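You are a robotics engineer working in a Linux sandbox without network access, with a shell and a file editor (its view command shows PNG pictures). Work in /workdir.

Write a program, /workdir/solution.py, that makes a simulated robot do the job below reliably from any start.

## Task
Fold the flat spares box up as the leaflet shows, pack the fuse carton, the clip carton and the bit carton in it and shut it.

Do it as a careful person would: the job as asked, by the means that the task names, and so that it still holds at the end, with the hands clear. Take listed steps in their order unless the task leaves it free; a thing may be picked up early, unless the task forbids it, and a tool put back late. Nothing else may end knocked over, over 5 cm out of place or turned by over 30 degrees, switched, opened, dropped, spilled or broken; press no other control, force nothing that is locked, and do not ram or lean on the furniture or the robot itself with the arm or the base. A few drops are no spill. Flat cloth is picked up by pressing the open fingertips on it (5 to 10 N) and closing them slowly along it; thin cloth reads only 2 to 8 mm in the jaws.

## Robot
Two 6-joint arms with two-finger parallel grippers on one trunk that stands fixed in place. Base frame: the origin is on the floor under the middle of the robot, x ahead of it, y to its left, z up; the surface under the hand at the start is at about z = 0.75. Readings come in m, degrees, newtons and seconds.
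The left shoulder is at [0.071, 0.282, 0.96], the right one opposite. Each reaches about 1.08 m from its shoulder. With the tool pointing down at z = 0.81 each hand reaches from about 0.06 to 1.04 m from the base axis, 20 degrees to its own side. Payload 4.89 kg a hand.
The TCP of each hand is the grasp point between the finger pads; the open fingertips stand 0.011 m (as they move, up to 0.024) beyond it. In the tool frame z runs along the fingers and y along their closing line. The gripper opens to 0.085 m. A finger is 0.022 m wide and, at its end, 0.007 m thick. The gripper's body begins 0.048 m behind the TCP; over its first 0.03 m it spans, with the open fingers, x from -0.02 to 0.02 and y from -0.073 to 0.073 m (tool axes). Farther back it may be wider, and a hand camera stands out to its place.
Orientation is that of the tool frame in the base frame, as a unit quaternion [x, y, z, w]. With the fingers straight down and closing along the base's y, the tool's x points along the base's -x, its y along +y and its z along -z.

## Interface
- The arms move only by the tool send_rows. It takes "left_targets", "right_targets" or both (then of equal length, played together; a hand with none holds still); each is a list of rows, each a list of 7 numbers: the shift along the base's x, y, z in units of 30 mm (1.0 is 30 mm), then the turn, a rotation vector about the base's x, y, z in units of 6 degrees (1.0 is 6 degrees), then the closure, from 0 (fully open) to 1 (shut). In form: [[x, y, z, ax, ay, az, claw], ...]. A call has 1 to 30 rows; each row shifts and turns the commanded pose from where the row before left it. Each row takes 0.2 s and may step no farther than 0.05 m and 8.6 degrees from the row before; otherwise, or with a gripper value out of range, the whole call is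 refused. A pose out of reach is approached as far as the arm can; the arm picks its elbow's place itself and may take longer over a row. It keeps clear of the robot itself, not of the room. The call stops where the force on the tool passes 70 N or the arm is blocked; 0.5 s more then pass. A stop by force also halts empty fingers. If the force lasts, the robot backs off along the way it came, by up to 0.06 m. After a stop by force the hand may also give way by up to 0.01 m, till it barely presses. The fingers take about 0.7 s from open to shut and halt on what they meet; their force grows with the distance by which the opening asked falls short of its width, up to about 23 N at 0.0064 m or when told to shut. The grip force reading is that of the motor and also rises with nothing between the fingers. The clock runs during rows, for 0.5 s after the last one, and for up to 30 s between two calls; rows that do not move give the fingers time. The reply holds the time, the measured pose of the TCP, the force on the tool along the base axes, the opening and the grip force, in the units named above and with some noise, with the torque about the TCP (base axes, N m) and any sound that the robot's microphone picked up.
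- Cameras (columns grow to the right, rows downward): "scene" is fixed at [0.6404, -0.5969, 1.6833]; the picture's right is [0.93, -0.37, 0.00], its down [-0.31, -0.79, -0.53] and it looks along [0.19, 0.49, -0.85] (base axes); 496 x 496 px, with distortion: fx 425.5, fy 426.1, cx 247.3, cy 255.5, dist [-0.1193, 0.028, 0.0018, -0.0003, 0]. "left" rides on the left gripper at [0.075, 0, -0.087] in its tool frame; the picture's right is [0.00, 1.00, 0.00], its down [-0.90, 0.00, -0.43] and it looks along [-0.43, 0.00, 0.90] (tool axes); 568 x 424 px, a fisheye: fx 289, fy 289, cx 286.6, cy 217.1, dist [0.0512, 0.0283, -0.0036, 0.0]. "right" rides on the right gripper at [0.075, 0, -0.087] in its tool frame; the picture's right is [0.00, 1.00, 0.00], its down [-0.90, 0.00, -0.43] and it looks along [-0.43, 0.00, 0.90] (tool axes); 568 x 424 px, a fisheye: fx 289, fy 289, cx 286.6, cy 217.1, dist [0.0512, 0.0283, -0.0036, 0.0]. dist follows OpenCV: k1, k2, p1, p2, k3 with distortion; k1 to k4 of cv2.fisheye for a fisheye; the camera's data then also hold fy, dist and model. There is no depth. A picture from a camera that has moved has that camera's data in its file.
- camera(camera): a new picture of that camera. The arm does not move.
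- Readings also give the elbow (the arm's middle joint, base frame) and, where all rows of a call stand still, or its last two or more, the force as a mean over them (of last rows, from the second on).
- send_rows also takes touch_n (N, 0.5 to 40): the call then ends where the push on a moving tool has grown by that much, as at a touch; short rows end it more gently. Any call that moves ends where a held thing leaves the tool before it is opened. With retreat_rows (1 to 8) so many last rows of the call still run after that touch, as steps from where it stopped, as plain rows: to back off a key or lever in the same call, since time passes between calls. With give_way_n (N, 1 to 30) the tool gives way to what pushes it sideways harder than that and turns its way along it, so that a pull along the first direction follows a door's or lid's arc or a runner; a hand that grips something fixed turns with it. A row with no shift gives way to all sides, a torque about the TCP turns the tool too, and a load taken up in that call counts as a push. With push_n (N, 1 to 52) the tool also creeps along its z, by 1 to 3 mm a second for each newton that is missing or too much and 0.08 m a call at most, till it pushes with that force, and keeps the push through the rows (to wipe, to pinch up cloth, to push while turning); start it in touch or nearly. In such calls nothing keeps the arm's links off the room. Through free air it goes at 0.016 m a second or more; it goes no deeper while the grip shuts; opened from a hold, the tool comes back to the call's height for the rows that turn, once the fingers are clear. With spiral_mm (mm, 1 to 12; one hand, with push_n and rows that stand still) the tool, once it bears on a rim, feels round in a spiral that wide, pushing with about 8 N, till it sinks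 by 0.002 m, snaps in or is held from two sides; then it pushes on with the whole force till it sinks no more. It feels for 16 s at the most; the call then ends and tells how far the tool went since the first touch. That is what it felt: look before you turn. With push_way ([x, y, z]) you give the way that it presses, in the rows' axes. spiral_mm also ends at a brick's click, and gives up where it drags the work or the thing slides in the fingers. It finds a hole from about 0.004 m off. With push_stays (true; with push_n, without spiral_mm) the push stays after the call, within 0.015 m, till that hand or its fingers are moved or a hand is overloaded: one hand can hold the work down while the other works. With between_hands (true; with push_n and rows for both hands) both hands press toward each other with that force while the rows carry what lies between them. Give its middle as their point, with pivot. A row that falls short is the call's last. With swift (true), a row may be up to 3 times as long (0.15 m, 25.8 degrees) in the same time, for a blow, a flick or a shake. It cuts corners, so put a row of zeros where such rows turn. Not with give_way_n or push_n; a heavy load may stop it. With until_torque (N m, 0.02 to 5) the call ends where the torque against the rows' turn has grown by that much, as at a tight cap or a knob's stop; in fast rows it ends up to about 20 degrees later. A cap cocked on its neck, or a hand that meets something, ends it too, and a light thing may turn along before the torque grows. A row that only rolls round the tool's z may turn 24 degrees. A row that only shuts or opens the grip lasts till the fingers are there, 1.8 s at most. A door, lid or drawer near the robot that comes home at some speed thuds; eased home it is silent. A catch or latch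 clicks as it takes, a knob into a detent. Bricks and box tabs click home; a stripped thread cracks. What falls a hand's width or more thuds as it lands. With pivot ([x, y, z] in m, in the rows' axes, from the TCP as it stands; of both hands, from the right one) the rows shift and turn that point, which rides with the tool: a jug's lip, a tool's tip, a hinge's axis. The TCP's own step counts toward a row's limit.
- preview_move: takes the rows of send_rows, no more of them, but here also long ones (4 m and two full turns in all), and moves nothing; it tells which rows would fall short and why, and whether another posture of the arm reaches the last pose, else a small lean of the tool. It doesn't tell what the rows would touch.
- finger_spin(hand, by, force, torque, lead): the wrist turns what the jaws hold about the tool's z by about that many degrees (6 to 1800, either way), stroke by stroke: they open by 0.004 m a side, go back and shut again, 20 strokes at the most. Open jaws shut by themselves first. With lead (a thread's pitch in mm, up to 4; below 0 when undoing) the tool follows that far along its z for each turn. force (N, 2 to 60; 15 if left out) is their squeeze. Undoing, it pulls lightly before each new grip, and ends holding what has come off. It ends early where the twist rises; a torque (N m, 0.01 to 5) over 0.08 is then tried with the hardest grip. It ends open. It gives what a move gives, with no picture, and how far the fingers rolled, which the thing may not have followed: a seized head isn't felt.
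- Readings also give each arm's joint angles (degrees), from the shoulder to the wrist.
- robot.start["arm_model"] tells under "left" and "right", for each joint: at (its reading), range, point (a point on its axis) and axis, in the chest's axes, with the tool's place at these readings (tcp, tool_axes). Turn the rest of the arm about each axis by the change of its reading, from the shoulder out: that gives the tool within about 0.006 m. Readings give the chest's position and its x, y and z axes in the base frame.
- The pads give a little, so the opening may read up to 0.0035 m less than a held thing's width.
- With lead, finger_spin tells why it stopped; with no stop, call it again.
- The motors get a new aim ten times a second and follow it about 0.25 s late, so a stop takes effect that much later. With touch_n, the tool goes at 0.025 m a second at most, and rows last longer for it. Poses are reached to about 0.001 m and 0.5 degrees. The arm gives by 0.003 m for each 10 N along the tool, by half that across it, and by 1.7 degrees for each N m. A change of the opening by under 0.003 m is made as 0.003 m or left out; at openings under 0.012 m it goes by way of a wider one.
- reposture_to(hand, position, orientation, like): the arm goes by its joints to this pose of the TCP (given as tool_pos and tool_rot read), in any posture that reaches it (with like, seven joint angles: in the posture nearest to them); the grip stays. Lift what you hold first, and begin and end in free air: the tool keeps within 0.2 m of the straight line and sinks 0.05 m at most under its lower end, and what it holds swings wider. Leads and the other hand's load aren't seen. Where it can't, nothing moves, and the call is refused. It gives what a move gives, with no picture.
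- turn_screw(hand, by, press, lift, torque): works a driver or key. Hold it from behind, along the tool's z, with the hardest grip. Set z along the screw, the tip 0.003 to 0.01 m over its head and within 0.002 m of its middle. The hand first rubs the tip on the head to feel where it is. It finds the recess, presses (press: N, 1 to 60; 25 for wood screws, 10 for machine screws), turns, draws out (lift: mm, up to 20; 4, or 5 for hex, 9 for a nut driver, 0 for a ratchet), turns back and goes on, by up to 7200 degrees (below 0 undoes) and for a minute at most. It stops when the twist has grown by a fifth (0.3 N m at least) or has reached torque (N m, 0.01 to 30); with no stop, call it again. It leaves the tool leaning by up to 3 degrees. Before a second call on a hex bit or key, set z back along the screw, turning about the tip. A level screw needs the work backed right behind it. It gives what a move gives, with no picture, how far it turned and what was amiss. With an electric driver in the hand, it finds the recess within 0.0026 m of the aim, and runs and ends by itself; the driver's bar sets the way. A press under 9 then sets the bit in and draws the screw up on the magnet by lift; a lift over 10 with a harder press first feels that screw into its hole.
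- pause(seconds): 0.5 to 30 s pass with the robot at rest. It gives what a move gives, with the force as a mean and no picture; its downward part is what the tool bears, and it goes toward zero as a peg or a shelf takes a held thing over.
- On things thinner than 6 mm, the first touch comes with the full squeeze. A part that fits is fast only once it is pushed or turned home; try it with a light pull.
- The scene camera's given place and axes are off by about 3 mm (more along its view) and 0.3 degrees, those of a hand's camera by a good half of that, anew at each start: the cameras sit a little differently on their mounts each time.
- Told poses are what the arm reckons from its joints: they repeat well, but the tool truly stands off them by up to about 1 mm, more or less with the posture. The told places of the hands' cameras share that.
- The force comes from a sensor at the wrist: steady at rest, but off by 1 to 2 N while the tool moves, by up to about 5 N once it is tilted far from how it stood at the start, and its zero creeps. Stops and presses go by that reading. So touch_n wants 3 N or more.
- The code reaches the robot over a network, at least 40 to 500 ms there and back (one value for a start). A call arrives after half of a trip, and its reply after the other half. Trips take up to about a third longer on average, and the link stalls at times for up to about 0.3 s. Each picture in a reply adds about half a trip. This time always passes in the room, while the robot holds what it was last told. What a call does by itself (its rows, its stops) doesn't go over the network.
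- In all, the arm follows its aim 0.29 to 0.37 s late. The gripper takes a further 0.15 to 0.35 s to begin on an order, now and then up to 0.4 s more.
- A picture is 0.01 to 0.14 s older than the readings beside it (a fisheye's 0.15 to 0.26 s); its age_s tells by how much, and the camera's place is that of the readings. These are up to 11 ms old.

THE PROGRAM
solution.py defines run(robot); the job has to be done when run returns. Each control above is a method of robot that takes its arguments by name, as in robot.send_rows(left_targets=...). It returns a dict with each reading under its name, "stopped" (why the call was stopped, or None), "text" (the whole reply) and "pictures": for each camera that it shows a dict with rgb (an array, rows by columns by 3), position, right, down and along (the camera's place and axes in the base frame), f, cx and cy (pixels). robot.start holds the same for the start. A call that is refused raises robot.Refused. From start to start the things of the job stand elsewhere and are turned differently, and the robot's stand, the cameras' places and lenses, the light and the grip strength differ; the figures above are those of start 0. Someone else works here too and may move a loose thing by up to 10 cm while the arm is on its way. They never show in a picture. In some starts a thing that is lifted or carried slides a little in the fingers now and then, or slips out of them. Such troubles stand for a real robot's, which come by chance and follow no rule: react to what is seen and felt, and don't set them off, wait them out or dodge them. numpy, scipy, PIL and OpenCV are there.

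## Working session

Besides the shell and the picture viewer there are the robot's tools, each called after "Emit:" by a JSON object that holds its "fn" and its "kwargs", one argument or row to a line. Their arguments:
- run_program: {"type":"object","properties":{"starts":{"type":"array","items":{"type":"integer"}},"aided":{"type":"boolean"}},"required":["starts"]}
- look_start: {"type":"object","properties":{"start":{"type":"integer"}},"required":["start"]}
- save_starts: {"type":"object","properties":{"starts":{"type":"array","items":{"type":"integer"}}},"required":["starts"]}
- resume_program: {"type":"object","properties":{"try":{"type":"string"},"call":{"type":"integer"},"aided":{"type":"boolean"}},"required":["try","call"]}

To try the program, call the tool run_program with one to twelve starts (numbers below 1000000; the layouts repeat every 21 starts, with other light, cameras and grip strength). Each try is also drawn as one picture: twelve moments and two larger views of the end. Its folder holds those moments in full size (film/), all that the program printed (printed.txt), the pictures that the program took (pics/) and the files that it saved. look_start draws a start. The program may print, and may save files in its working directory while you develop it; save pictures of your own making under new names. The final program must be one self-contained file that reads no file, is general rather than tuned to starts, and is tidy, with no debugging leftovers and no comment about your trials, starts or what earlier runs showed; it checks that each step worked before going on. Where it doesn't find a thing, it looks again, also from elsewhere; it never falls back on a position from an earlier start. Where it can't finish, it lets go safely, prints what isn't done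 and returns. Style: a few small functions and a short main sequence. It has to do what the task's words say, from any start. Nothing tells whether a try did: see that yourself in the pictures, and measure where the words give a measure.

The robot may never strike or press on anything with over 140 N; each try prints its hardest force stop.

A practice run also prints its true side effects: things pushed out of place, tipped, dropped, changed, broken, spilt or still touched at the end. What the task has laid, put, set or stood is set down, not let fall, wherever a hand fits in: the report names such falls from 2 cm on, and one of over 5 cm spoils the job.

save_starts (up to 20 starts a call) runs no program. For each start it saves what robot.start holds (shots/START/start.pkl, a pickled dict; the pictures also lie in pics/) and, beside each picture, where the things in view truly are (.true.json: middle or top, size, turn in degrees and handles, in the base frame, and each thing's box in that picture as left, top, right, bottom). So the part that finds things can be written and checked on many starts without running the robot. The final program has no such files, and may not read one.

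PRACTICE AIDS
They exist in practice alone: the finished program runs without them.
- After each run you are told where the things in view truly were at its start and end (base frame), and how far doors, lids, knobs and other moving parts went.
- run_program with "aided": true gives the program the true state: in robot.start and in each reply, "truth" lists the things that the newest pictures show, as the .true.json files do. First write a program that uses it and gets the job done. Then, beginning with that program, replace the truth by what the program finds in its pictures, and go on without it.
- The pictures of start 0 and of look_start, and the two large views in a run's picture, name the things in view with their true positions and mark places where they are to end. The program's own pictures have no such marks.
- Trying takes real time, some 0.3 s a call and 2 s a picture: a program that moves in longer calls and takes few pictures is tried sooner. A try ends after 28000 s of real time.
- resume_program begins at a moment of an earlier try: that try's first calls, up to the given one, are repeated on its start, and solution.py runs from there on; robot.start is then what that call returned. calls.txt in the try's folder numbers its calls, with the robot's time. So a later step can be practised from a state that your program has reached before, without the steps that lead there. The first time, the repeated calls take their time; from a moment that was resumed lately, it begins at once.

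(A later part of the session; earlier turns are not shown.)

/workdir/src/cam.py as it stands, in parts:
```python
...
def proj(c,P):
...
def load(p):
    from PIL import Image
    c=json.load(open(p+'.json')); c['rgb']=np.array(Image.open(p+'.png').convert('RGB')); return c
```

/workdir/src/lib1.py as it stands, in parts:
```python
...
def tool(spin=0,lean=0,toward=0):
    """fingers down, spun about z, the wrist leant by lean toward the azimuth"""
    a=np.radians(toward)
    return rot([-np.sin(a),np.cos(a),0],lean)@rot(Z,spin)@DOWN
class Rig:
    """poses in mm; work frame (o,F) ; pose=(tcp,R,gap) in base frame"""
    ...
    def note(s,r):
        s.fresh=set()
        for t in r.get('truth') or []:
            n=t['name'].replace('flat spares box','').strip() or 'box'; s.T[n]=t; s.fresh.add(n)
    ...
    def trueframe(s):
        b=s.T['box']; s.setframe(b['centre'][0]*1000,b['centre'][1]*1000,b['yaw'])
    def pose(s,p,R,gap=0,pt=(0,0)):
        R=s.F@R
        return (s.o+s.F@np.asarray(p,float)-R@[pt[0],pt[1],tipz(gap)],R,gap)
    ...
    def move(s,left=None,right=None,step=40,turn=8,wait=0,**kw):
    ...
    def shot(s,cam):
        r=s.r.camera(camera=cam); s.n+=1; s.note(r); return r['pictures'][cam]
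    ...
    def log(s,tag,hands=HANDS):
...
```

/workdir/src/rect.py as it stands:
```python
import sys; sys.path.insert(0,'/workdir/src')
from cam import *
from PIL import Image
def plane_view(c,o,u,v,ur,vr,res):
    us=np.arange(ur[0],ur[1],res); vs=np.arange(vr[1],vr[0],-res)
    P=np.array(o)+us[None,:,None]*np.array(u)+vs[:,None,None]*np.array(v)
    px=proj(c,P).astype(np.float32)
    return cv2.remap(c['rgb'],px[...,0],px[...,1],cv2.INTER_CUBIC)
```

Emit:
{"fn": "run_program", "kwargs": {
  "starts": [2,4,12],
  "aided": true
}}

```text
start 2: the program ran to its end; ended at 62 s after 28 calls; force stops 0; side effects: spares box is still touched; spares box left side is still touched; picture: runs/008_start2/film.png
truly, at the start (base frame, m): flat spares box middle [0.739, -0.137, 0.751], turned -1.0 degrees; fuse carton middle [0.627, 0.305, 0.769], turned -98.0 degrees; flat spares box inside top [0.739, -0.135, 0.753], turned -1.0 degrees; clip carton middle [0.709, 0.298, 0.769], turned -94.0 degrees; bit carton middle [0.79, 0.292, 0.768], turned -90.0 degrees; flat spares box left side middle [0.628, -0.134, 0.751], turned to 0.0 degrees (shut 90.0, open 0.0); flat spares box left front ear middle [0.626, -0.247, 0.751], turned to -0.0 degrees (shut 90.0, open 0.0); flat spares box left back ear middle [0.631, -0.024, 0.751], turned to 0.0 degrees (shut 90.0, open 0.0); spares board middle [0.709, 0.298, 0.754], turned -94.0 degrees; flat spares box front wall middle [0.737, -0.248, 0.751], turned to -0.0 degrees (shut 90.0, open 0.0); flat spares box wall top middle [0.736, -0.276, 0.751], turned to -0.0 degrees (shut 90.0, open 0.0); flat spares box back wall middle [0.742, -0.026, 0.751], turned to -0.0 degrees (shut 90.0, open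 0.0); flat spares box inner wall middle [0.735, -0.303, 0.751], turned to -0.0 degrees (shut 90.0, open 0.0); flat spares box left lid wing middle [0.643, 0.086, 0.751], turned to 0.0 degrees (shut 90.0, open 0.0); flat spares box lid flap middle [0.746, 0.182, 0.751], turned to 0.0 degrees (shut 90.0, open 0.0); steel parts dish middle [0.68, 0.64, 0.762], turned -90.0 degrees
truly, at the end (base frame, m): flat spares box middle [0.592, -0.15, 0.751], turned -31.0 degrees; fuse carton middle [0.627, 0.305, 0.769], turned -98.0 degrees; flat spares box inside top [0.593, -0.148, 0.753], turned -31.0 degrees; clip carton middle [0.709, 0.298, 0.769], turned -94.0 degrees; bit carton middle [0.79, 0.292, 0.768], turned -90.0 degrees; flat spares box left front ear middle [0.455, -0.2, 0.775], turned to -0.8 degrees (shut 90.0, open 0.0); flat spares box left side middle [0.513, -0.103, 0.775], turned to 76.2 degrees (shut 90.0, open 0.0); flat spares box right side middle [0.688, -0.207, 0.752], turned to 0.2 degrees (shut 90.0, open 0.0); flat spares box front wall middle [0.536, -0.246, 0.752], turned to 0.1 degrees (shut 90.0, open 0.0); flat spares box wall top middle [0.522, -0.27, 0.752], turned to 0.0 degrees (shut 90.0, open 0.0); flat spares box right front ear middle [0.631, -0.303, 0.752], turned to 0.0 degrees (shut 90.0, open 0.0); flat spares box back wall middle [0.649, -0.054, 0.751], turned to 0.0 degrees (shut 90.0, open 0.0); flat spares box inner wall middle [0.508, -0.293, 0.752], turned to 0.0 degrees (shut 90.0, open 0.0); flat spares box right back ear middle [0.744, -0.111, 0.752], turned to 0.1 degrees (shut 90.0, open 0.0); flat spares box left back ear middle [0.569, -0.007, 0.775], turned to -0.7 degrees (shut 90.0, open 0.0); flat spares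 box lid middle [0.703, 0.037, 0.752], turned to -0.0 degrees (shut 90.0, open 0.0)
truly, parts that move: flat spares box left side turns from 90 (shut) to 0 (open) degrees: 0 at the start, 0 to 134.5 on the way, 76.2 at the end; flat spares box left front ear turns from 90 (shut) to 0 (open) degrees: -0 at the start, -0.8 to -0 on the way, -0.8 at the end; flat spares box left back ear turns from 90 (shut) to 0 (open) degrees: 0 at the start, -0.7 to 0.3 on the way, -0.7 at the end; flat spares box front wall turns from 90 (shut) to 0 (open) degrees: -0 at the start, -0 to 0.1 on the way, 0.1 at the end; flat spares box wall top turns from 90 (shut) to 0 (open) degrees: -0 at the start, -0 to -0 on the way, 0 at the end; flat spares box back wall turns from 90 (shut) to 0 (open) degrees: -0 at the start, -0 to -0 on the way, 0 at the end; flat spares box inner wall turns from 90 (shut) to 0 (open) degrees: -0 at the start, -0 to -0 on the way, 0 at the end; flat spares box left lid wing turns from 90 (shut) to 0 (open) degrees: 0 at the start, 0 to 0.1 on the way, 0.1 at the end
  3 press      r[ 0.8 40.6  2.6] f[ 0.  -0.2  3.5] box(0,0,1,y-1,t0) 
  4 slid       r[-0.5 41.3  2.7] f[0.3 2.9 5.2] box(56,101,1,y-21,t0) 
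  7 press      r[ 0.7 41.1  2.4] f[-0.  -0.2  4.4] box(0,0,1,y-21,t0) 
  8 slid       r[ 0.1 41.8  2.3] f[0.8 1.9 5.1] box(52,64,1,y-28,t0) 
 11 press      r[ 1.1 41.   2.6] f[-0.4 -1.9  5. ] box(0,0,1,y-28,t0) 
 12 slid       r[ 0.1 41.3  2.4] f[0.4 1.2 5.1] box(48,47,1,y-32,t0) 
 16 under      l[-130.2  -65.3  -14.4] f[-13.2  -1.3   2. ] r[ 23.6 -17.6   2.9] f[ 5.1 -0.7 22.9] box(5,1,1,y-31,t0) 
 17 fold 30    l[-123.5  -65.    10.9] f[-6.6 -1.5  0.9] box(5,1,1,y-31,t0) L=31
 18 fold 60    l[-111.2  -64.5   23.7] f[-4.6 -0.   2.3] box(5,1,1,y-31,t0) L=53
 19 fold 90    l[-95.  -64.2  28.9] f[-3.8  0.8  2.6] box(5,1,1,y-31,t0) L=74
 20 fold 60    l[-109.6  -63.5   23.6] f[0.8 0.5 0.6] box(5,1,1,y-31,t0) L=55
 21 fold 110   l[-83.2 -63.7  29.1] f[-3.8  1.2  4.7] box(5,1,1,y-31,t0) L=91
 22 fold 70    l[-104.9  -64.1   26.6] f[0.6 1.7 1.5] box(5,1,1,y-31,t0) L=62
 23 fold 130   l[-72.8 -63.9  24.7] f[-3.2  1.   6.9] box(5,1,1,y-31,t0) L=111
 24 fold 90    l[-93.9 -63.7  28.5] f[0.  1.1 1.2] box(5,1,1,y-31,t0) L=76
 25 fold 150   l[-64.2 -63.8  18. ] f[-2.4  0.5 10.1] box(5,1,1,y-31,t0) L=134 lf=-1 lb=-1
 26 fold 90    l[-93.8 -63.8  28.9] f[1.4 0.8 2.1] box(5,1,1,y-31,t0) L=76 lf=-1 lb=-1
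 27 later      l[-93.8 -63.8  28.9] f[1.4 0.8 2.1] r[ 23.7 -17.5   2.8] f[ 3.8 -0.6 24.7] box(5,1,1,y-31,t0) L=76 lf=-1 lb=-1

start 4: the program ran to its end; ended at 61 s after 28 calls; force stops 0; side effects: spares box is still touched; spares box left side is still touched; picture: runs/008_start4/film.png
truly, at the start (base frame, m): flat spares box middle [0.735, -0.228, 0.751], turned -8.0 degrees; fuse carton middle [0.833, 0.216, 0.769], turned 77.0 degrees; flat spares box inside top [0.735, -0.226, 0.753], turned -8.0 degrees; clip carton middle [0.752, 0.228, 0.769], turned 81.0 degrees; bit carton middle [0.671, 0.241, 0.768], turned 85.0 degrees; flat spares box left side middle [0.625, -0.213, 0.751], turned to 0.0 degrees (shut 90.0, open 0.0); flat spares box left back ear middle [0.64, -0.103, 0.751], turned to 0.0 degrees (shut 90.0, open 0.0); flat spares box left front ear middle [0.61, -0.325, 0.751], turned to -0.0 degrees (shut 90.0, open 0.0); flat spares box back wall middle [0.75, -0.118, 0.751], turned to -0.0 degrees (shut 90.0, open 0.0); flat spares box front wall middle [0.72, -0.338, 0.751], turned to -0.0 degrees (shut 90.0, open 0.0); flat spares box wall top middle [0.716, -0.366, 0.751], turned to -0.0 degrees (shut 90.0, open 0.0); flat spares box right side middle [0.845, -0.243, 0.751], turned to 0.0 degrees (shut 90.0, open 0.0); flat spares box inner wall middle [0.712, -0.393, 0.751], turned to -0.0 degrees (shut 90.0, open 0.0); flat spares box right back ear middle [0.86, -0.133, 0.751], turned to 0.0 degrees (shut 90.0, open 0.0); flat spares box right front ear middle [0.83, -0.355, 0.751], turned to -0.0 degrees (shut 90.0, open 0.0); spares board middle [0.752, 0.228, 0.754], turned 81.0 degrees
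truly, at the end (base frame, m): flat spares box middle [0.599, -0.157, 0.751], turned -33.0 degrees; fuse carton middle [0.833, 0.216, 0.769], turned 77.0 degrees; flat spares box inside top [0.6, -0.156, 0.753], turned -33.0 degrees; clip carton middle [0.752, 0.228, 0.769], turned 81.0 degrees; bit carton middle [0.671, 0.241, 0.768], turned 85.0 degrees; flat spares box left front ear middle [0.46, -0.201, 0.775], turned to -0.4 degrees (shut 90.0, open 0.0); flat spares box left side middle [0.521, -0.107, 0.775], turned to 75.7 degrees (shut 90.0, open 0.0); flat spares box right side middle [0.692, -0.218, 0.752], turned to 0.4 degrees (shut 90.0, open 0.0); flat spares box front wall middle [0.538, -0.25, 0.752], turned to 0.0 degrees (shut 90.0, open 0.0); flat spares box wall top middle [0.523, -0.274, 0.752], turned to 0.0 degrees (shut 90.0, open 0.0); flat spares box right front ear middle [0.63, -0.312, 0.752], turned to 0.0 degrees (shut 90.0, open 0.0); flat spares box back wall middle [0.66, -0.064, 0.751], turned to 0.1 degrees (shut 90.0, open 0.0); flat spares box inner wall middle [0.507, -0.297, 0.752], turned to -0.0 degrees (shut 90.0, open 0.0); flat spares box right back ear middle [0.752, -0.126, 0.752], turned to 0.3 degrees (shut 90.0, open 0.0); flat spares box left back ear middle [0.582, -0.014, 0.775], turned to -0.4 degrees (shut 90.0, open 0.0); flat spares box lid middle [0.718, 0.024, 0.752], turned to -0.1 degrees (shut 90.0, open 0.0)
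truly, parts that move: flat spares box left side turns from 90 (shut) to 0 (open) degrees: 0 at the start, 0 to 134.3 on the way, 75.7 at the end; flat spares box left back ear turns from 90 (shut) to 0 (open) degrees: 0 at the start, -0.4 to 0.9 on the way, -0.4 at the end; flat spares box left front ear turns from 90 (shut) to 0 (open) degrees: -0 at the start, -0.4 to -0 on the way, -0.4 at the end; flat spares box back wall turns from 90 (shut) to 0 (open) degrees: -0 at the start, -0 to 0.1 on the way, 0.1 at the end; flat spares box front wall turns from 90 (shut) to 0 (open) degrees: -0 at the start, -0 to 0.1 on the way, 0 at the end; flat spares box wall top turns from 90 (shut) to 0 (open) degrees: -0 at the start, -0 to -0 on the way, 0 at the end; flat spares box right side turns from 90 (shut) to 0 (open) degrees: 0 at the start, 0 to 0.4 on the way, 0.4 at the end; flat spares box inner wall turns from 90 (shut) to 0 (open) degrees: -0 at the start, -0 to -0 on the way, -0 at the end
  3 press      r[ 1.7 39.9  2.9] f[-0.4 -1.4 10.7] box(0,0,1,y-8,t0) 
  4 slid       r[ 1.5 43.2  2.6] f[ 3.2  3.6 10.3] box(88,42,1,y-25,t0) lb=1
  7 press      r[ 0.9 40.6  3. ] f[-0.7 -2.  12.9] box(0,0,1,y-25,t0) lb=1
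  8 slid       r[ 1.  43.1  2.6] f[ 2.8  3.3 10.5] box(64,9,1,y-32,t0) lb=1
 11 press      r[ 0.5 40.4  2.8] f[-2.2 -3.7 12.7] box(0,0,1,y-32,t0) lb=1
 12 slid       r[ 2.2 42.7  2.8] f[ 5.2  2.5 10.7] box(56,-1,1,y-34,t0) lb=1
   ! stopped in row 3 (right hand): the held thing left the tool; the commanded pose is now the measured one
 16 under      l[-130.2  -64.7  -14.1] f[-14.8  -0.7   0.5] r[ 23.  -18.9   3.3] f[ 3.5 -1.8 22.4] box(7,1,1,y-33,t0) L=1 lb=1
 17 fold 30    l[-124.2  -64.5   10.2] f[-8.3 -1.  -1. ] box(7,1,1,y-33,t0) L=30 lb=1
 18 fold 60    l[-112.2  -64.2   23.3] f[-7.5 -0.1  0.4] box(7,1,1,y-33,t0) L=52 lb=1
 19 fold 90    l[-95.4 -63.8  28.7] f[-6.4  2.   1.2] box(7,1,1,y-33,t0) L=74 lb=1
 20 fold 60    l[-110.4  -63.8   23.4] f[-1.7  1.4 -0.3] box(7,1,1,y-33,t0) L=54 lb=1
 21 fold 110   l[-83.8 -63.5  29.3] f[-6.2  1.5  2.8] box(7,1,1,y-33,t0) L=90 lb=1
 22 fold 70    l[-105.4  -63.6   26.4] f[-1.6  1.2  0.3] box(7,1,1,y-33,t0) L=61 lb=1
 23 fold 130   l[-73.5 -64.   24. ] f[-5.5  0.5  5.3] box(7,1,1,y-33,t0) L=110 lb=1
 24 fold 90    l[-94.1 -63.7  28.2] f[-1.8  1.7 -0.1] box(7,1,1,y-33,t0) L=75 lb=1
 25 fold 150   l[-65.  -64.1  17.5] f[-5.3  1.5  8.9] box(6,2,1,y-33,t0) L=134
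 26 fold 90    l[-94.  -63.6  28.8] f[-1.   1.3  0.4] box(6,2,1,y-33,t0) L=76
 27 later      l[-94.  -63.6  28.8] f[-1.   1.3  0.4] r[ 23.  -18.7   3.2] f[ 2.7 -1.9 22.6] box(6,2,1,y-33,t0) L=76

start 12: the program ran to its end; ended at 73 s after 28 calls; force stops 0; side effects: spares box is still touched; spares box left side is still touched; picture: runs/008_start12/film.png
truly, at the start (base frame, m): flat spares box middle [0.714, -0.246, 0.751], turned 3.0 degrees; fuse carton middle [0.679, 0.201, 0.769], turned -111.0 degrees; flat spares box inside top [0.714, -0.245, 0.753], turned 3.0 degrees; clip carton middle [0.758, 0.177, 0.769], turned -107.0 degrees; bit carton middle [0.836, 0.153, 0.768], turned -103.0 degrees; flat spares box left side middle [0.603, -0.252, 0.751], turned to 0.0 degrees (shut 90.0, open 0.0); flat spares box left front ear middle [0.609, -0.364, 0.751], turned to -0.0 degrees (shut 90.0, open 0.0); flat spares box left back ear middle [0.599, -0.141, 0.751], turned to 0.0 degrees (shut 90.0, open 0.0); flat spares box front wall middle [0.72, -0.358, 0.751], turned to -0.0 degrees (shut 90.0, open 0.0); flat spares box back wall middle [0.709, -0.135, 0.751], turned to -0.0 degrees (shut 90.0, open 0.0); flat spares box wall top middle [0.721, -0.385, 0.751], turned to -0.0 degrees (shut 90.0, open 0.0); flat spares box inner wall middle [0.722, -0.413, 0.751], turned to -0.0 degrees (shut 90.0, open 0.0); flat spares box left lid wing middle [0.603, -0.031, 0.751], turned to 0.0 degrees (shut 90.0, open 0.0); spares board middle [0.758, 0.177, 0.754], turned -107.0 degrees; flat spares box right side middle [0.826, -0.241, 0.751], turned to 0.0 degrees (shut 90.0, open 0.0); flat spares box lid flap middle [0.7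, 0.072, 0.751], turned to 0.0 degrees (shut 90.0, open 0.0)
truly, at the end (base frame, m): flat spares box middle [0.699, -0.229, 0.751], turned -3.0 degrees; fuse carton middle [0.679, 0.201, 0.769], turned -111.0 degrees; flat spares box inside top [0.699, -0.228, 0.753], turned -3.0 degrees; clip carton middle [0.758, 0.177, 0.769], turned -107.0 degrees; bit carton middle [0.836, 0.153, 0.768], turned -103.0 degrees; flat spares box left front ear middle [0.601, -0.337, 0.775], turned to -0.2 degrees (shut 90.0, open 0.0); flat spares box left side middle [0.607, -0.224, 0.776], turned to 76.9 degrees (shut 90.0, open 0.0); flat spares box right side middle [0.81, -0.236, 0.752], turned to 0.2 degrees (shut 90.0, open 0.0); flat spares box front wall middle [0.693, -0.341, 0.752], turned to 0.1 degrees (shut 90.0, open 0.0); flat spares box wall top middle [0.691, -0.368, 0.752], turned to -0.0 degrees (shut 90.0, open 0.0); flat spares box right front ear middle [0.804, -0.348, 0.752], turned to -0.0 degrees (shut 90.0, open 0.0); flat spares box back wall middle [0.706, -0.118, 0.751], turned to 0.0 degrees (shut 90.0, open 0.0); flat spares box inner wall middle [0.69, -0.396, 0.752], turned to -0.0 degrees (shut 90.0, open 0.0); flat spares box right back ear middle [0.816, -0.125, 0.752], turned to 0.3 degrees (shut 90.0, open 0.0); flat spares box left back ear middle [0.614, -0.114, 0.775], turned to -0.2 degrees (shut 90.0, open 0.0); flat spares box lid middle [0.712, -0.013, 0.752], turned to -0.0 degrees (shut 90.0, open 0.0)
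truly, parts that move: flat spares box left side turns from 90 (shut) to 0 (open) degrees: 0 at the start, 0 to 134.2 on the way, 76.9 at the end; flat spares box left front ear turns from 90 (shut) to 0 (open) degrees: -0 at the start, -0.2 to -0 on the way, -0.2 at the end; flat spares box left back ear turns from 90 (shut) to 0 (open) degrees: 0 at the start, -0.2 to 0.1 on the way, -0.2 at the end; flat spares box front wall turns from 90 (shut) to 0 (open) degrees: -0 at the start, -0 to 0.1 on the way, 0.1 at the end; flat spares box back wall turns from 90 (shut) to 0 (open) degrees: -0 at the start, -0 to -0 on the way, 0 at the end; flat spares box wall top turns from 90 (shut) to 0 (open) degrees: -0 at the start, -0 to -0 on the way, -0 at the end; flat spares box inner wall turns from 90 (shut) to 0 (open) degrees: -0 at the start, -0 to -0 on the way, -0 at the end; flat spares box left lid wing turns from 90 (shut) to 0 (open) degrees: 0 at the start, 0 to 0.1 on the way, 0.1 at the end
  3 press      r[  0.1 111.3   2.8] f[-2.6 -1.2  7.6] box(1,-0,1,y3,t0) 
  4 slid       r[  1.4 111.5   2.8] f[ 2.3 -0.4  6.7] box(136,112,1,y-1,t0) 
  7 press      r[ -0.4 110.2   2.9] f[-0.2 -1.2  6.1] box(0,0,1,y-2,t0) 
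  8 slid       r[  1.2 111.6   2.9] f[0.5 0.9 4.3] box(133,107,1,y-3,t0) 
 11 press      r[  0.6 110.7   2.7] f[-1.  -1.3  5.5] box(0,0,1,y-3,t0) 
 12 slid       r[  0.9 111.7   2.9] f[ 1.3 -0.3  5.2] box(130,103,1,y-4,t0) 
 16 under      l[-137.3  -63.8  -12.8] f[-32.3   8.6   2.7] r[ 21.  -19.9   3.1] f[-2.9 -0.7 19.1] box(0,0,1,y-4,t0) 
 17 fold 30    l[-124.9  -64.6   13.2] f[-11.6  -1.7   2.2] box(6,1,1,y-3,t0) L=31
 18 fold 60    l[-111.4  -64.6   24.9] f[-5.9 -1.   0.6] box(6,1,1,y-3,t0) L=53
 19 fold 90    l[-94.1 -63.9  30.4] f[-5.1 -0.4  1.8] box(6,1,1,y-3,t0) L=76
 20 fold 60    l[-109.3  -63.7   24.9] f[-0.6 -0.4 -1. ] box(6,1,1,y-3,t0) L=56
 21 fold 110   l[-83.2 -64.   30.7] f[-4.7  0.3  3.4] box(6,1,1,y-3,t0) L=91
 22 fold 70    l[-104.5  -63.3   27.5] f[-0.5 -0.4 -0.4] box(6,1,1,y-3,t0) L=62
 23 fold 130   l[-72.4 -64.4  26.7] f[-4.1  0.9  5.1] box(6,1,1,y-3,t0) L=111
 24 fold 90    l[-93.2 -63.3  30.5] f[-1.   0.   0.3] box(6,1,1,y-3,t0) L=77
 25 fold 150   l[-64.3 -64.1  18.8] f[-3.5 -1.   7.5] box(6,1,1,y-3,t0) L=134
 26 fold 90    l[-93.2 -63.2  30. ] f[-0.1 -0.1  0.5] box(6,1,1,y-3,t0) L=77
 27 later      l[-93.2 -63.2  30. ] f[-0.1 -0.1  0.5] r[ 24.2 -19.7   3.4] f[ 4.2  1.3 19.7] box(6,1,1,y-3,t0) L=77
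```

```bash
cd /workdir
cat > exp.py <<'E'
def run(robot):
    g=Rig(robot); g.shot('scene'); g.trueframe()
    RH=tool(90,25,0)
    RL=tool(90,45,180)
    pt=(0,7.5)
    if (RL@Y)[2]<0: pt=(0,-7.5)
    g.cmd['left']=(*g.cmd['left'][:2],0); g.cmd['right']=(*g.cmd['right'][:2],0)
    def at(a,r=36):
        R=tool(90,45 if a<120 else 45-(a-120)*0.5,180)
        a=np.radians(a); return g.pose([-86.5-r*np.cos(a)-1.4*np.sin(a),-64,1.4+r*np.sin(a)-1.4*np.cos(a)],R,0,pt)
    def fold(*A,wait=2):
        g.move(left=[at(a) for a in A],wait=wait); g.log(f'fold {A[-1]}',['left'])
    fold(65,50,35)
    fold(60,90,wait=4); fold(110,wait=4); fold(130,150,165); fold(140,110,80,50,35)
    fold(60,90,110,130,150,165); robot.pause(seconds=20); fold(140,110,90); fold(80,50,35)
    fold(60,90,110,130,150,165,175);  fold(140,110,80,50,35)
    robot.pause(seconds=20); g.shot('scene'); g.log('later')
E
cat src/lib1.py exp.py > solution.py; tail -3 runs/008_start2/calls.txt
```

```text
26 51.4 s send_rows
27 62.0 s pause
28 62.2 s camera
```

Emit:
{"fn": "resume_program", "kwargs": {
  "try": "008_start2",
  "call": 26,
  "aided": true
}}

```text
start 2: the program ran to its end; ended at 116 s after 14 calls; force stops 0; side effects: spares box is still touched; picture: runs/009_start2/film.png
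truly, at the start (base frame, m): flat spares box middle [0.739, -0.137, 0.751], turned -1.0 degrees; fuse carton middle [0.627, 0.305, 0.769], turned -98.0 degrees; flat spares box inside top [0.739, -0.135, 0.753], turned -1.0 degrees; clip carton middle [0.709, 0.298, 0.769], turned -94.0 degrees; bit carton middle [0.79, 0.292, 0.768], turned -90.0 degrees; flat spares box left side middle [0.628, -0.134, 0.751], turned to 0.0 degrees (shut 90.0, open 0.0); flat spares box left front ear middle [0.626, -0.247, 0.751], turned to -0.0 degrees (shut 90.0, open 0.0); flat spares box left back ear middle [0.631, -0.024, 0.751], turned to 0.0 degrees (shut 90.0, open 0.0); spares board middle [0.709, 0.298, 0.754], turned -94.0 degrees; flat spares box front wall middle [0.737, -0.248, 0.751], turned to -0.0 degrees (shut 90.0, open 0.0); flat spares box wall top middle [0.736, -0.276, 0.751], turned to -0.0 degrees (shut 90.0, open 0.0); flat spares box back wall middle [0.742, -0.026, 0.751], turned to -0.0 degrees (shut 90.0, open 0.0); flat spares box inner wall middle [0.735, -0.303, 0.751], turned to -0.0 degrees (shut 90.0, open 0.0); flat spares box left lid wing middle [0.643, 0.086, 0.751], turned to 0.0 degrees (shut 90.0, open 0.0); flat spares box lid flap middle [0.746, 0.182, 0.751], turned to 0.0 degrees (shut 90.0, open 0.0); steel parts dish middle [0.68, 0.64, 0.762], turned -90.0 degrees
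truly, at the end (base frame, m): flat spares box middle [0.593, -0.15, 0.751], turned -30.0 degrees; fuse carton middle [0.627, 0.305, 0.769], turned -98.0 degrees; flat spares box inside top [0.593, -0.149, 0.753], turned -30.0 degrees; clip carton middle [0.709, 0.298, 0.769], turned -94.0 degrees; bit carton middle [0.79, 0.292, 0.768], turned -90.0 degrees; flat spares box left front ear middle [0.45, -0.189, 0.777], turned to -40.0 degrees (shut 90.0, open 0.0); flat spares box left side middle [0.52, -0.107, 0.776], turned to 94.8 degrees (shut 90.0, open 0.0); flat spares box right side middle [0.688, -0.206, 0.752], turned to 0.2 degrees (shut 90.0, open 0.0); flat spares box front wall middle [0.536, -0.246, 0.752], turned to 0.0 degrees (shut 90.0, open 0.0); flat spares box wall top middle [0.522, -0.27, 0.752], turned to 0.0 degrees (shut 90.0, open 0.0); flat spares box right front ear middle [0.632, -0.303, 0.752], turned to 0.0 degrees (shut 90.0, open 0.0); flat spares box back wall middle [0.649, -0.054, 0.751], turned to 0.0 degrees (shut 90.0, open 0.0); flat spares box inner wall middle [0.508, -0.294, 0.752], turned to -0.0 degrees (shut 90.0, open 0.0); flat spares box right back ear middle [0.744, -0.111, 0.752], turned to 0.1 degrees (shut 90.0, open 0.0); flat spares box left back ear middle [0.557, -0.009, 0.777], turned to -40.0 degrees (shut 90.0, open 0.0); flat spares box lid middle [0.702, 0.037, 0.752], turned to -0.0 degrees (shut 90.0, open 0.0)
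truly, parts that move: flat spares box left side turns from 90 (shut) to 0 (open) degrees: 0 at the start, 0 to 160 on the way, 94.8 at the end; flat spares box left front ear turns from 90 (shut) to 0 (open) degrees: -0 at the start, -75.4 to -0 on the way, -40 at the end; flat spares box left back ear turns from 90 (shut) to 0 (open) degrees: 0 at the start, -75.3 to 0.3 on the way, -40 at the end; flat spares box front wall turns from 90 (shut) to 0 (open) degrees: -0 at the start, -0 to 0.1 on the way, 0 at the end; flat spares box wall top turns from 90 (shut) to 0 (open) degrees: -0 at the start, -0 to -0 on the way, 0 at the end; flat spares box back wall turns from 90 (shut) to 0 (open) degrees: -0 at the start, -0 to 0.1 on the way, 0 at the end; flat spares box inner wall turns from 90 (shut) to 0 (open) degrees: -0 at the start, -0 to -0 on the way, -0 at the end; flat spares box left lid wing turns from 90 (shut) to 0 (open) degrees: 0 at the start, 0 to 0.1 on the way, 0.1 at the end
  2 fold 35    l[-121.8  -64.    15.6] f[1.4 0.8 2.2] box(0,0,1,y-31,t0) L=70 lf=-1 lb=-1
  3 fold 90    l[-93.4 -64.5  31.5] f[-0.1  1.3  1.4] box(0,0,1,y-31,t0) L=86 lf=-1 lb=-1
  4 fold 110   l[-81.  -64.2  31. ] f[-0.4  0.5  3.6] box(0,0,1,y-31,t0) L=105 lf=-1 lb=-1
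  5 fold 165   l[-62.7 -64.5  17. ] f[-16.2   1.7  18.9] box(1,1,1,y-30,t0) L=148 lf=-28 lb=-28
  6 fold 35    l[-122.2  -64.1   15.5] f[1.5 1.  2.2] box(1,1,1,y-30,t0) L=78 lf=-13 lb=-13
  7 fold 165   l[-61.9 -64.6  16.3] f[-13.3   1.4  16.7] box(1,1,1,y-30,t0) L=149 lf=-36 lb=-36
  8 fold 90    l[-92.9 -64.1  32.2] f[1.3 1.  2.3] box(1,1,1,y-30,t0) L=94 lf=-38 lb=-38
  9 fold 35    l[-121.6  -64.5   15.6] f[1.2 0.7 2.2] box(1,1,1,y-30,t0) L=94 lf=-38 lb=-38
 10 fold 175   l[-59.6 -64.8  11.7] f[-10.7   2.   17.6] box(1,1,1,y-30,t0) L=160 lf=-75 lb=-75
 11 fold 35    l[-121.9  -64.4   15.3] f[1.4 0.8 2.5] box(1,1,1,y-30,t0) L=95 lf=-40 lb=-40
 12 later      l[-121.9  -64.4   15.3] f[1.4 0.8 2.5] r[ 18.4 -18.8   2.7] f[ 4.6 -0.3 24.4] box(1,1,1,y-30,t0) L=95 lf=-40 lb=-40
```

```bash
cd /workdir
cat > exp.py <<'E'
def run(robot):
    g=Rig(robot); g.shot('scene'); g.trueframe()
    pt=(0,7.5)
    if (tool(90,45,180)@Y)[2]<0: pt=(0,-7.5)
    g.cmd['left']=(*g.cmd['left'][:2],0); g.cmd['right']=(*g.cmd['right'][:2],0)
    def at(a,r=36):
        R=tool(90,45 if a<120 else 45-(a-120)*0.5,180)
        a=np.radians(a); return g.pose([-86.5-r*np.cos(a)-1.4*np.sin(a),-64,1.4+r*np.sin(a)-1.4*np.cos(a)],R,0,pt)
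    def fold(*A,wait=2):
        g.move(left=[at(a) for a in A],wait=wait); g.log(f'fold {A[-1]}',['left'])
    for T in (2,5,10,20,30,30):
        fold(90,110,130,144); g.last=robot.pause(seconds=T); g.note(g.last); g.log(f'held {T}',['left']); fold(125,100,75,55)
    g.last=robot.pause(seconds=30); g.note(g.last); g.log('later')
E
cat src/lib1.py exp.py > solution.py
```

```text
(no output)
```

Emit:
{"fn": "resume_program", "kwargs": {
  "try": "008_start2",
  "call": 26,
  "aided": true
}}

```text
start 2: the program ran to its end; ended at 209 s after 20 calls; force stops 0; side effects: spares box is still touched; picture: runs/010_start2/film.png
truly, at the start (base frame, m): flat spares box middle [0.739, -0.137, 0.751], turned -1.0 degrees; fuse carton middle [0.627, 0.305, 0.769], turned -98.0 degrees; flat spares box inside top [0.739, -0.135, 0.753], turned -1.0 degrees; clip carton middle [0.709, 0.298, 0.769], turned -94.0 degrees; bit carton middle [0.79, 0.292, 0.768], turned -90.0 degrees; flat spares box left side middle [0.628, -0.134, 0.751], turned to 0.0 degrees (shut 90.0, open 0.0); flat spares box left front ear middle [0.626, -0.247, 0.751], turned to -0.0 degrees (shut 90.0, open 0.0); flat spares box left back ear middle [0.631, -0.024, 0.751], turned to 0.0 degrees (shut 90.0, open 0.0); spares board middle [0.709, 0.298, 0.754], turned -94.0 degrees; flat spares box front wall middle [0.737, -0.248, 0.751], turned to -0.0 degrees (shut 90.0, open 0.0); flat spares box wall top middle [0.736, -0.276, 0.751], turned to -0.0 degrees (shut 90.0, open 0.0); flat spares box back wall middle [0.742, -0.026, 0.751], turned to -0.0 degrees (shut 90.0, open 0.0); flat spares box inner wall middle [0.735, -0.303, 0.751], turned to -0.0 degrees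 (shut 90.0, open 0.0); flat spares box left lid wing middle [0.643, 0.086, 0.751], turned to 0.0 degrees (shut 90.0, open 0.0); flat spares box lid flap middle [0.746, 0.182, 0.751], turned to 0.0 degrees (shut 90.0, open 0.0); steel parts dish middle [0.68, 0.64, 0.762], turned -90.0 degrees
truly, at the end (base frame, m): flat spares box middle [0.592, -0.15, 0.751], turned -30.0 degrees; fuse carton middle [0.627, 0.305, 0.769], turned -98.0 degrees; flat spares box inside top [0.593, -0.149, 0.753], turned -30.0 degrees; clip carton middle [0.709, 0.298, 0.769], turned -94.0 degrees; bit carton middle [0.79, 0.292, 0.768], turned -90.0 degrees; flat spares box left front ear middle [0.458, -0.202, 0.776], turned to -0.8 degrees (shut 90.0, open 0.0); flat spares box left side middle [0.515, -0.105, 0.776], turned to 81.9 degrees (shut 90.0, open 0.0); flat spares box right side middle [0.688, -0.206, 0.752], turned to 0.2 degrees (shut 90.0, open 0.0); flat spares box front wall middle [0.536, -0.246, 0.752], turned to 0.0 degrees (shut 90.0, open 0.0); flat spares box wall top middle [0.522, -0.27, 0.752], turned to -0.0 degrees (shut 90.0, open 0.0); flat spares box right front ear middle [0.632, -0.303, 0.752], turned to 0.0 degrees (shut 90.0, open 0.0); flat spares box back wall middle [0.648, -0.054, 0.751], turned to 0.0 degrees (shut 90.0, open 0.0); flat spares box inner wall middle [0.509, -0.294, 0.752], turned to -0.0 degrees (shut 90.0, open 0.0); flat spares box right back ear middle [0.744, -0.11, 0.752], turned to 0.1 degrees (shut 90.0, open 0.0); flat spares box left back ear middle [0.57, -0.009, 0.776], turned to -0.8 degrees (shut 90.0, open 0.0); flat spares box lid middle [0.702, 0.038, 0.752], turned to -0.0 degrees (shut 90.0, open 0.0)
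truly, parts that move: flat spares box left side turns from 90 (shut) to 0 (open) degrees: 0 at the start, 0 to 137.6 on the way, 81.9 at the end; flat spares box left front ear turns from 90 (shut) to 0 (open) degrees: -0 at the start, -6.4 to -0 on the way, -0.8 at the end; flat spares box left back ear turns from 90 (shut) to 0 (open) degrees: 0 at the start, -0.8 to 0 on the way, -0.8 at the end; flat spares box front wall turns from 90 (shut) to 0 (open) degrees: -0 at the start, -0 to 0.1 on the way, 0 at the end; flat spares box wall top turns from 90 (shut) to 0 (open) degrees: -0 at the start, -0 to -0 on the way, -0 at the end; flat spares box back wall turns from 90 (shut) to 0 (open) degrees: -0 at the start, -0 to -0 on the way, 0 at the end; flat spares box inner wall turns from 90 (shut) to 0 (open) degrees: -0 at the start, -0 to -0 on the way, -0 at the end; flat spares box left lid wing turns from 90 (shut) to 0 (open) degrees: 0 at the start, 0 to 0 on the way, 0 at the end
  2 fold 144   l[-66.  -64.1  21.8] f[-6.6  2.2  5.6] box(0,0,1,y-31,t0) L=137 lf=-5
  2 held 2     l[-65.9 -64.2  21.7] f[-6.2  1.8  5.5] box(0,0,1,y-31,t0) L=137 lf=-6
  3 fold 55    l[-113.2  -64.5   25.1] f[1.5 0.9 2.2] box(0,0,1,y-31,t0) L=79 lf=-1
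  4 fold 144   l[-66.  -64.6  21.5] f[-5.4  0.3  5.7] box(0,0,1,y-31,t0) L=137 lf=-6
  4 held 5     l[-66.  -64.6  21.6] f[-4.9  0.2  5.8] box(0,0,1,y-31,t0) L=137 lf=-6
  5 fold 55    l[-113.   -64.3   24.9] f[1.5 1.  2.4] box(0,0,1,y-31,t0) L=82 lf=-1
  6 fold 144   l[-65.8 -64.3  21.7] f[-6.4  2.2  6.2] box(0,0,1,y-31,t0) L=137 lf=-6
  6 held 10    l[-65.5 -64.5  21.8] f[-5.4  1.6  5.8] box(0,0,1,y-30,t0) L=138 lf=-6
  7 fold 55    l[-112.9  -64.5   25. ] f[1.7 0.7 2. ] box(0,0,1,y-30,t0) L=82 lf=-1
  8 fold 144   l[-66.  -64.6  21.6] f[-5.7  1.4  5.3] box(0,0,1,y-30,t0) L=137 lf=-5
  8 held 20    l[-65.7 -64.6  21.6] f[-4.7  1.   5.5] box(1,1,1,y-30,t0) L=137 lf=-6
  9 fold 55    l[-113.1  -64.    24.7] f[1.4 1.2 2. ] box(1,1,1,y-30,t0) L=82 lf=-1
 10 fold 144   l[-65.5 -64.4  21.6] f[-5.9  2.4  5.2] box(1,1,1,y-30,t0) L=137 lf=-5
 10 held 30    l[-65.  -64.6  21.7] f[-4.5  1.4  5.5] box(1,1,1,y-30,t0) L=137 lf=-5
 11 fold 55    l[-113.4  -64.7   25.2] f[1.3 1.2 2.4] box(1,1,1,y-30,t0) L=82 lf=-1
 12 fold 144   l[-65.7 -64.6  21. ] f[-6.7  1.2  5.5] box(1,1,1,y-30,t0) L=137 lf=-5
 12 held 30    l[-65.2 -64.8  21.1] f[-5.4  0.8  5.8] box(1,1,1,y-30,t0) L=138 lf=-6
 13 fold 55    l[-112.9  -64.8   24.5] f[1.2 0.9 2.2] box(1,1,1,y-30,t0) L=82 lf=-1
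 13 later      l[-112.9  -64.8   24.6] f[1.3 0.9 2. ] r[ 18.  -18.8   2.7] f[ 3.8 -0.4 24.6] box(0,0,1,y-30,t0) L=82 lf=-1
```

```bash
cd /workdir
cat > /tmp/a.py <<'E'
import sys; sys.path.insert(0,'/workdir/src')
from rect import *
import json
# average chroma template over starts, registered
res=0.0005
def view(c,o,a):
    v=np.array([np.cos(a),np.sin(a),0]); l=np.array([-v[1],v[0],0])
    us=np.arange(-0.21,0.36,res); vs=np.arange(0.15,-0.15,-res)
    P=np.array(o)+us[None,:,None]*v+vs[:,None,None]*l
    px=proj(c,P).astype(np.float32)
    im=cv2.remap(c['rgb'],px[...,0],px[...,1],cv2.INTER_CUBIC).astype(np.float32)
    return im
A=[];W=[]
for s in range(20):
  for cam in ['scene','right']:
    T={t['name']:t for cc in ['scene','left','right'] for t in json.load(open(f'shots/{s}/pics/000_{cc}.true.json'))['things']}
    b=T['flat spares box']; c=load(f'shots/{s}/pics/000_{cam}')
    im=view(c,[*b['centre'][:2],0.7528],np.radians(b['yaw']+90))
    L=np.log(im+4); g=L.mean(2); ch=L[...,0]-L[...,2]
    m0=np.median(g[220:380,300:550]); c0=np.median(ch[220:380,300:550])
    w=(np.abs(g-m0)<0.7)&(ch>c0-0.4); w=cv2.erode(w.astype(np.uint8),np.ones((9,9))).astype(np.float32)
    f=(np.clip(ch-c0,-.25,.1)*2+np.clip(g-m0-cv2.GaussianBlur((g-m0)*w,(0,0),20)/(cv2.GaussianBlur(w,(0,0),20)+1e-3),-.3,.3))
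    A.append(f); W.append(w)
A=np.array(A);W=np.array(W)
M=(A*W).sum(0)/(W.sum(0)+1e-3)
for it in range(2):
    B=[];V=[];Hs=[]
    for f,w in zip(A,W):
        H=np.eye(2,3,dtype=np.float32)
        try: cc,H=cv2.findTransformECC(M.astype(np.float32),f,H,cv2.MOTION_AFFINE,(3,30,1e-4),w.astype(np.uint8),5)
        except Exception as e: continue
        Hs.append(H); B.append(f); V.append(w)
    Hm=np.vstack([np.median(Hs,0),[0,0,1]])
    wp=lambda f,H: cv2.warpAffine(f,(np.vstack([H,[0,0,1]])@np.linalg.inv(Hm))[:2],f.shape[::-1],flags=cv2.INTER_LINEAR|cv2.WARP_INVERSE_MAP)
    B=np.array([wp(f,H) for f,H in zip(B,Hs)]);V=np.array([wp(f,H) for f,H in zip(V,Hs)])
    M=(B*V).sum(0)/(V.sum(0)+1e-3)
M=(M+M[::-1])/2
np.save('v/templ.npy',M)
im=np.clip((M+0.45)/0.55*255,0,255).astype(np.uint8)[:310]
im=cv2.cvtColor(cv2.resize(im,None,fx=2,fy=2,interpolation=cv2.INTER_CUBIC),cv2.COLOR_GRAY2RGB)
OUT=[(-190,0),(-190,31),(-193,33),(-193,63),(-190,65),(-190,82),(-142.5,84),(-135.6,84),(-135.6,88),(-143,91),(-143,125),(-123,135),(-83.2,135.7),(83.2,135.7),(121,135),(140,125),(140,91),(136,86),(141,84),(148,95),(160,105),(175,115),(189,123),(277,123),(292,84),(298.8,82),(298.8,75),(339,65),(339,0)]
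for x,y in OUT: cv2.circle(im,(int((x+210)*4),int((150-y)*4)),2,(255,0,0),-1)
for x in range(-200,360,20): cv2.putText(im,'|%d'%x,(int((x+210)*4)-2,12),0,.4,(255,255,0))
for y in range(0,150,10): cv2.putText(im,'-%d'%y,(0,int((150-y)*4)+4),0,.4,(255,255,0))
Image.fromarray(im).save('v/a.png')
E
python3 /tmp/a.py
```

```text
(no output)
```

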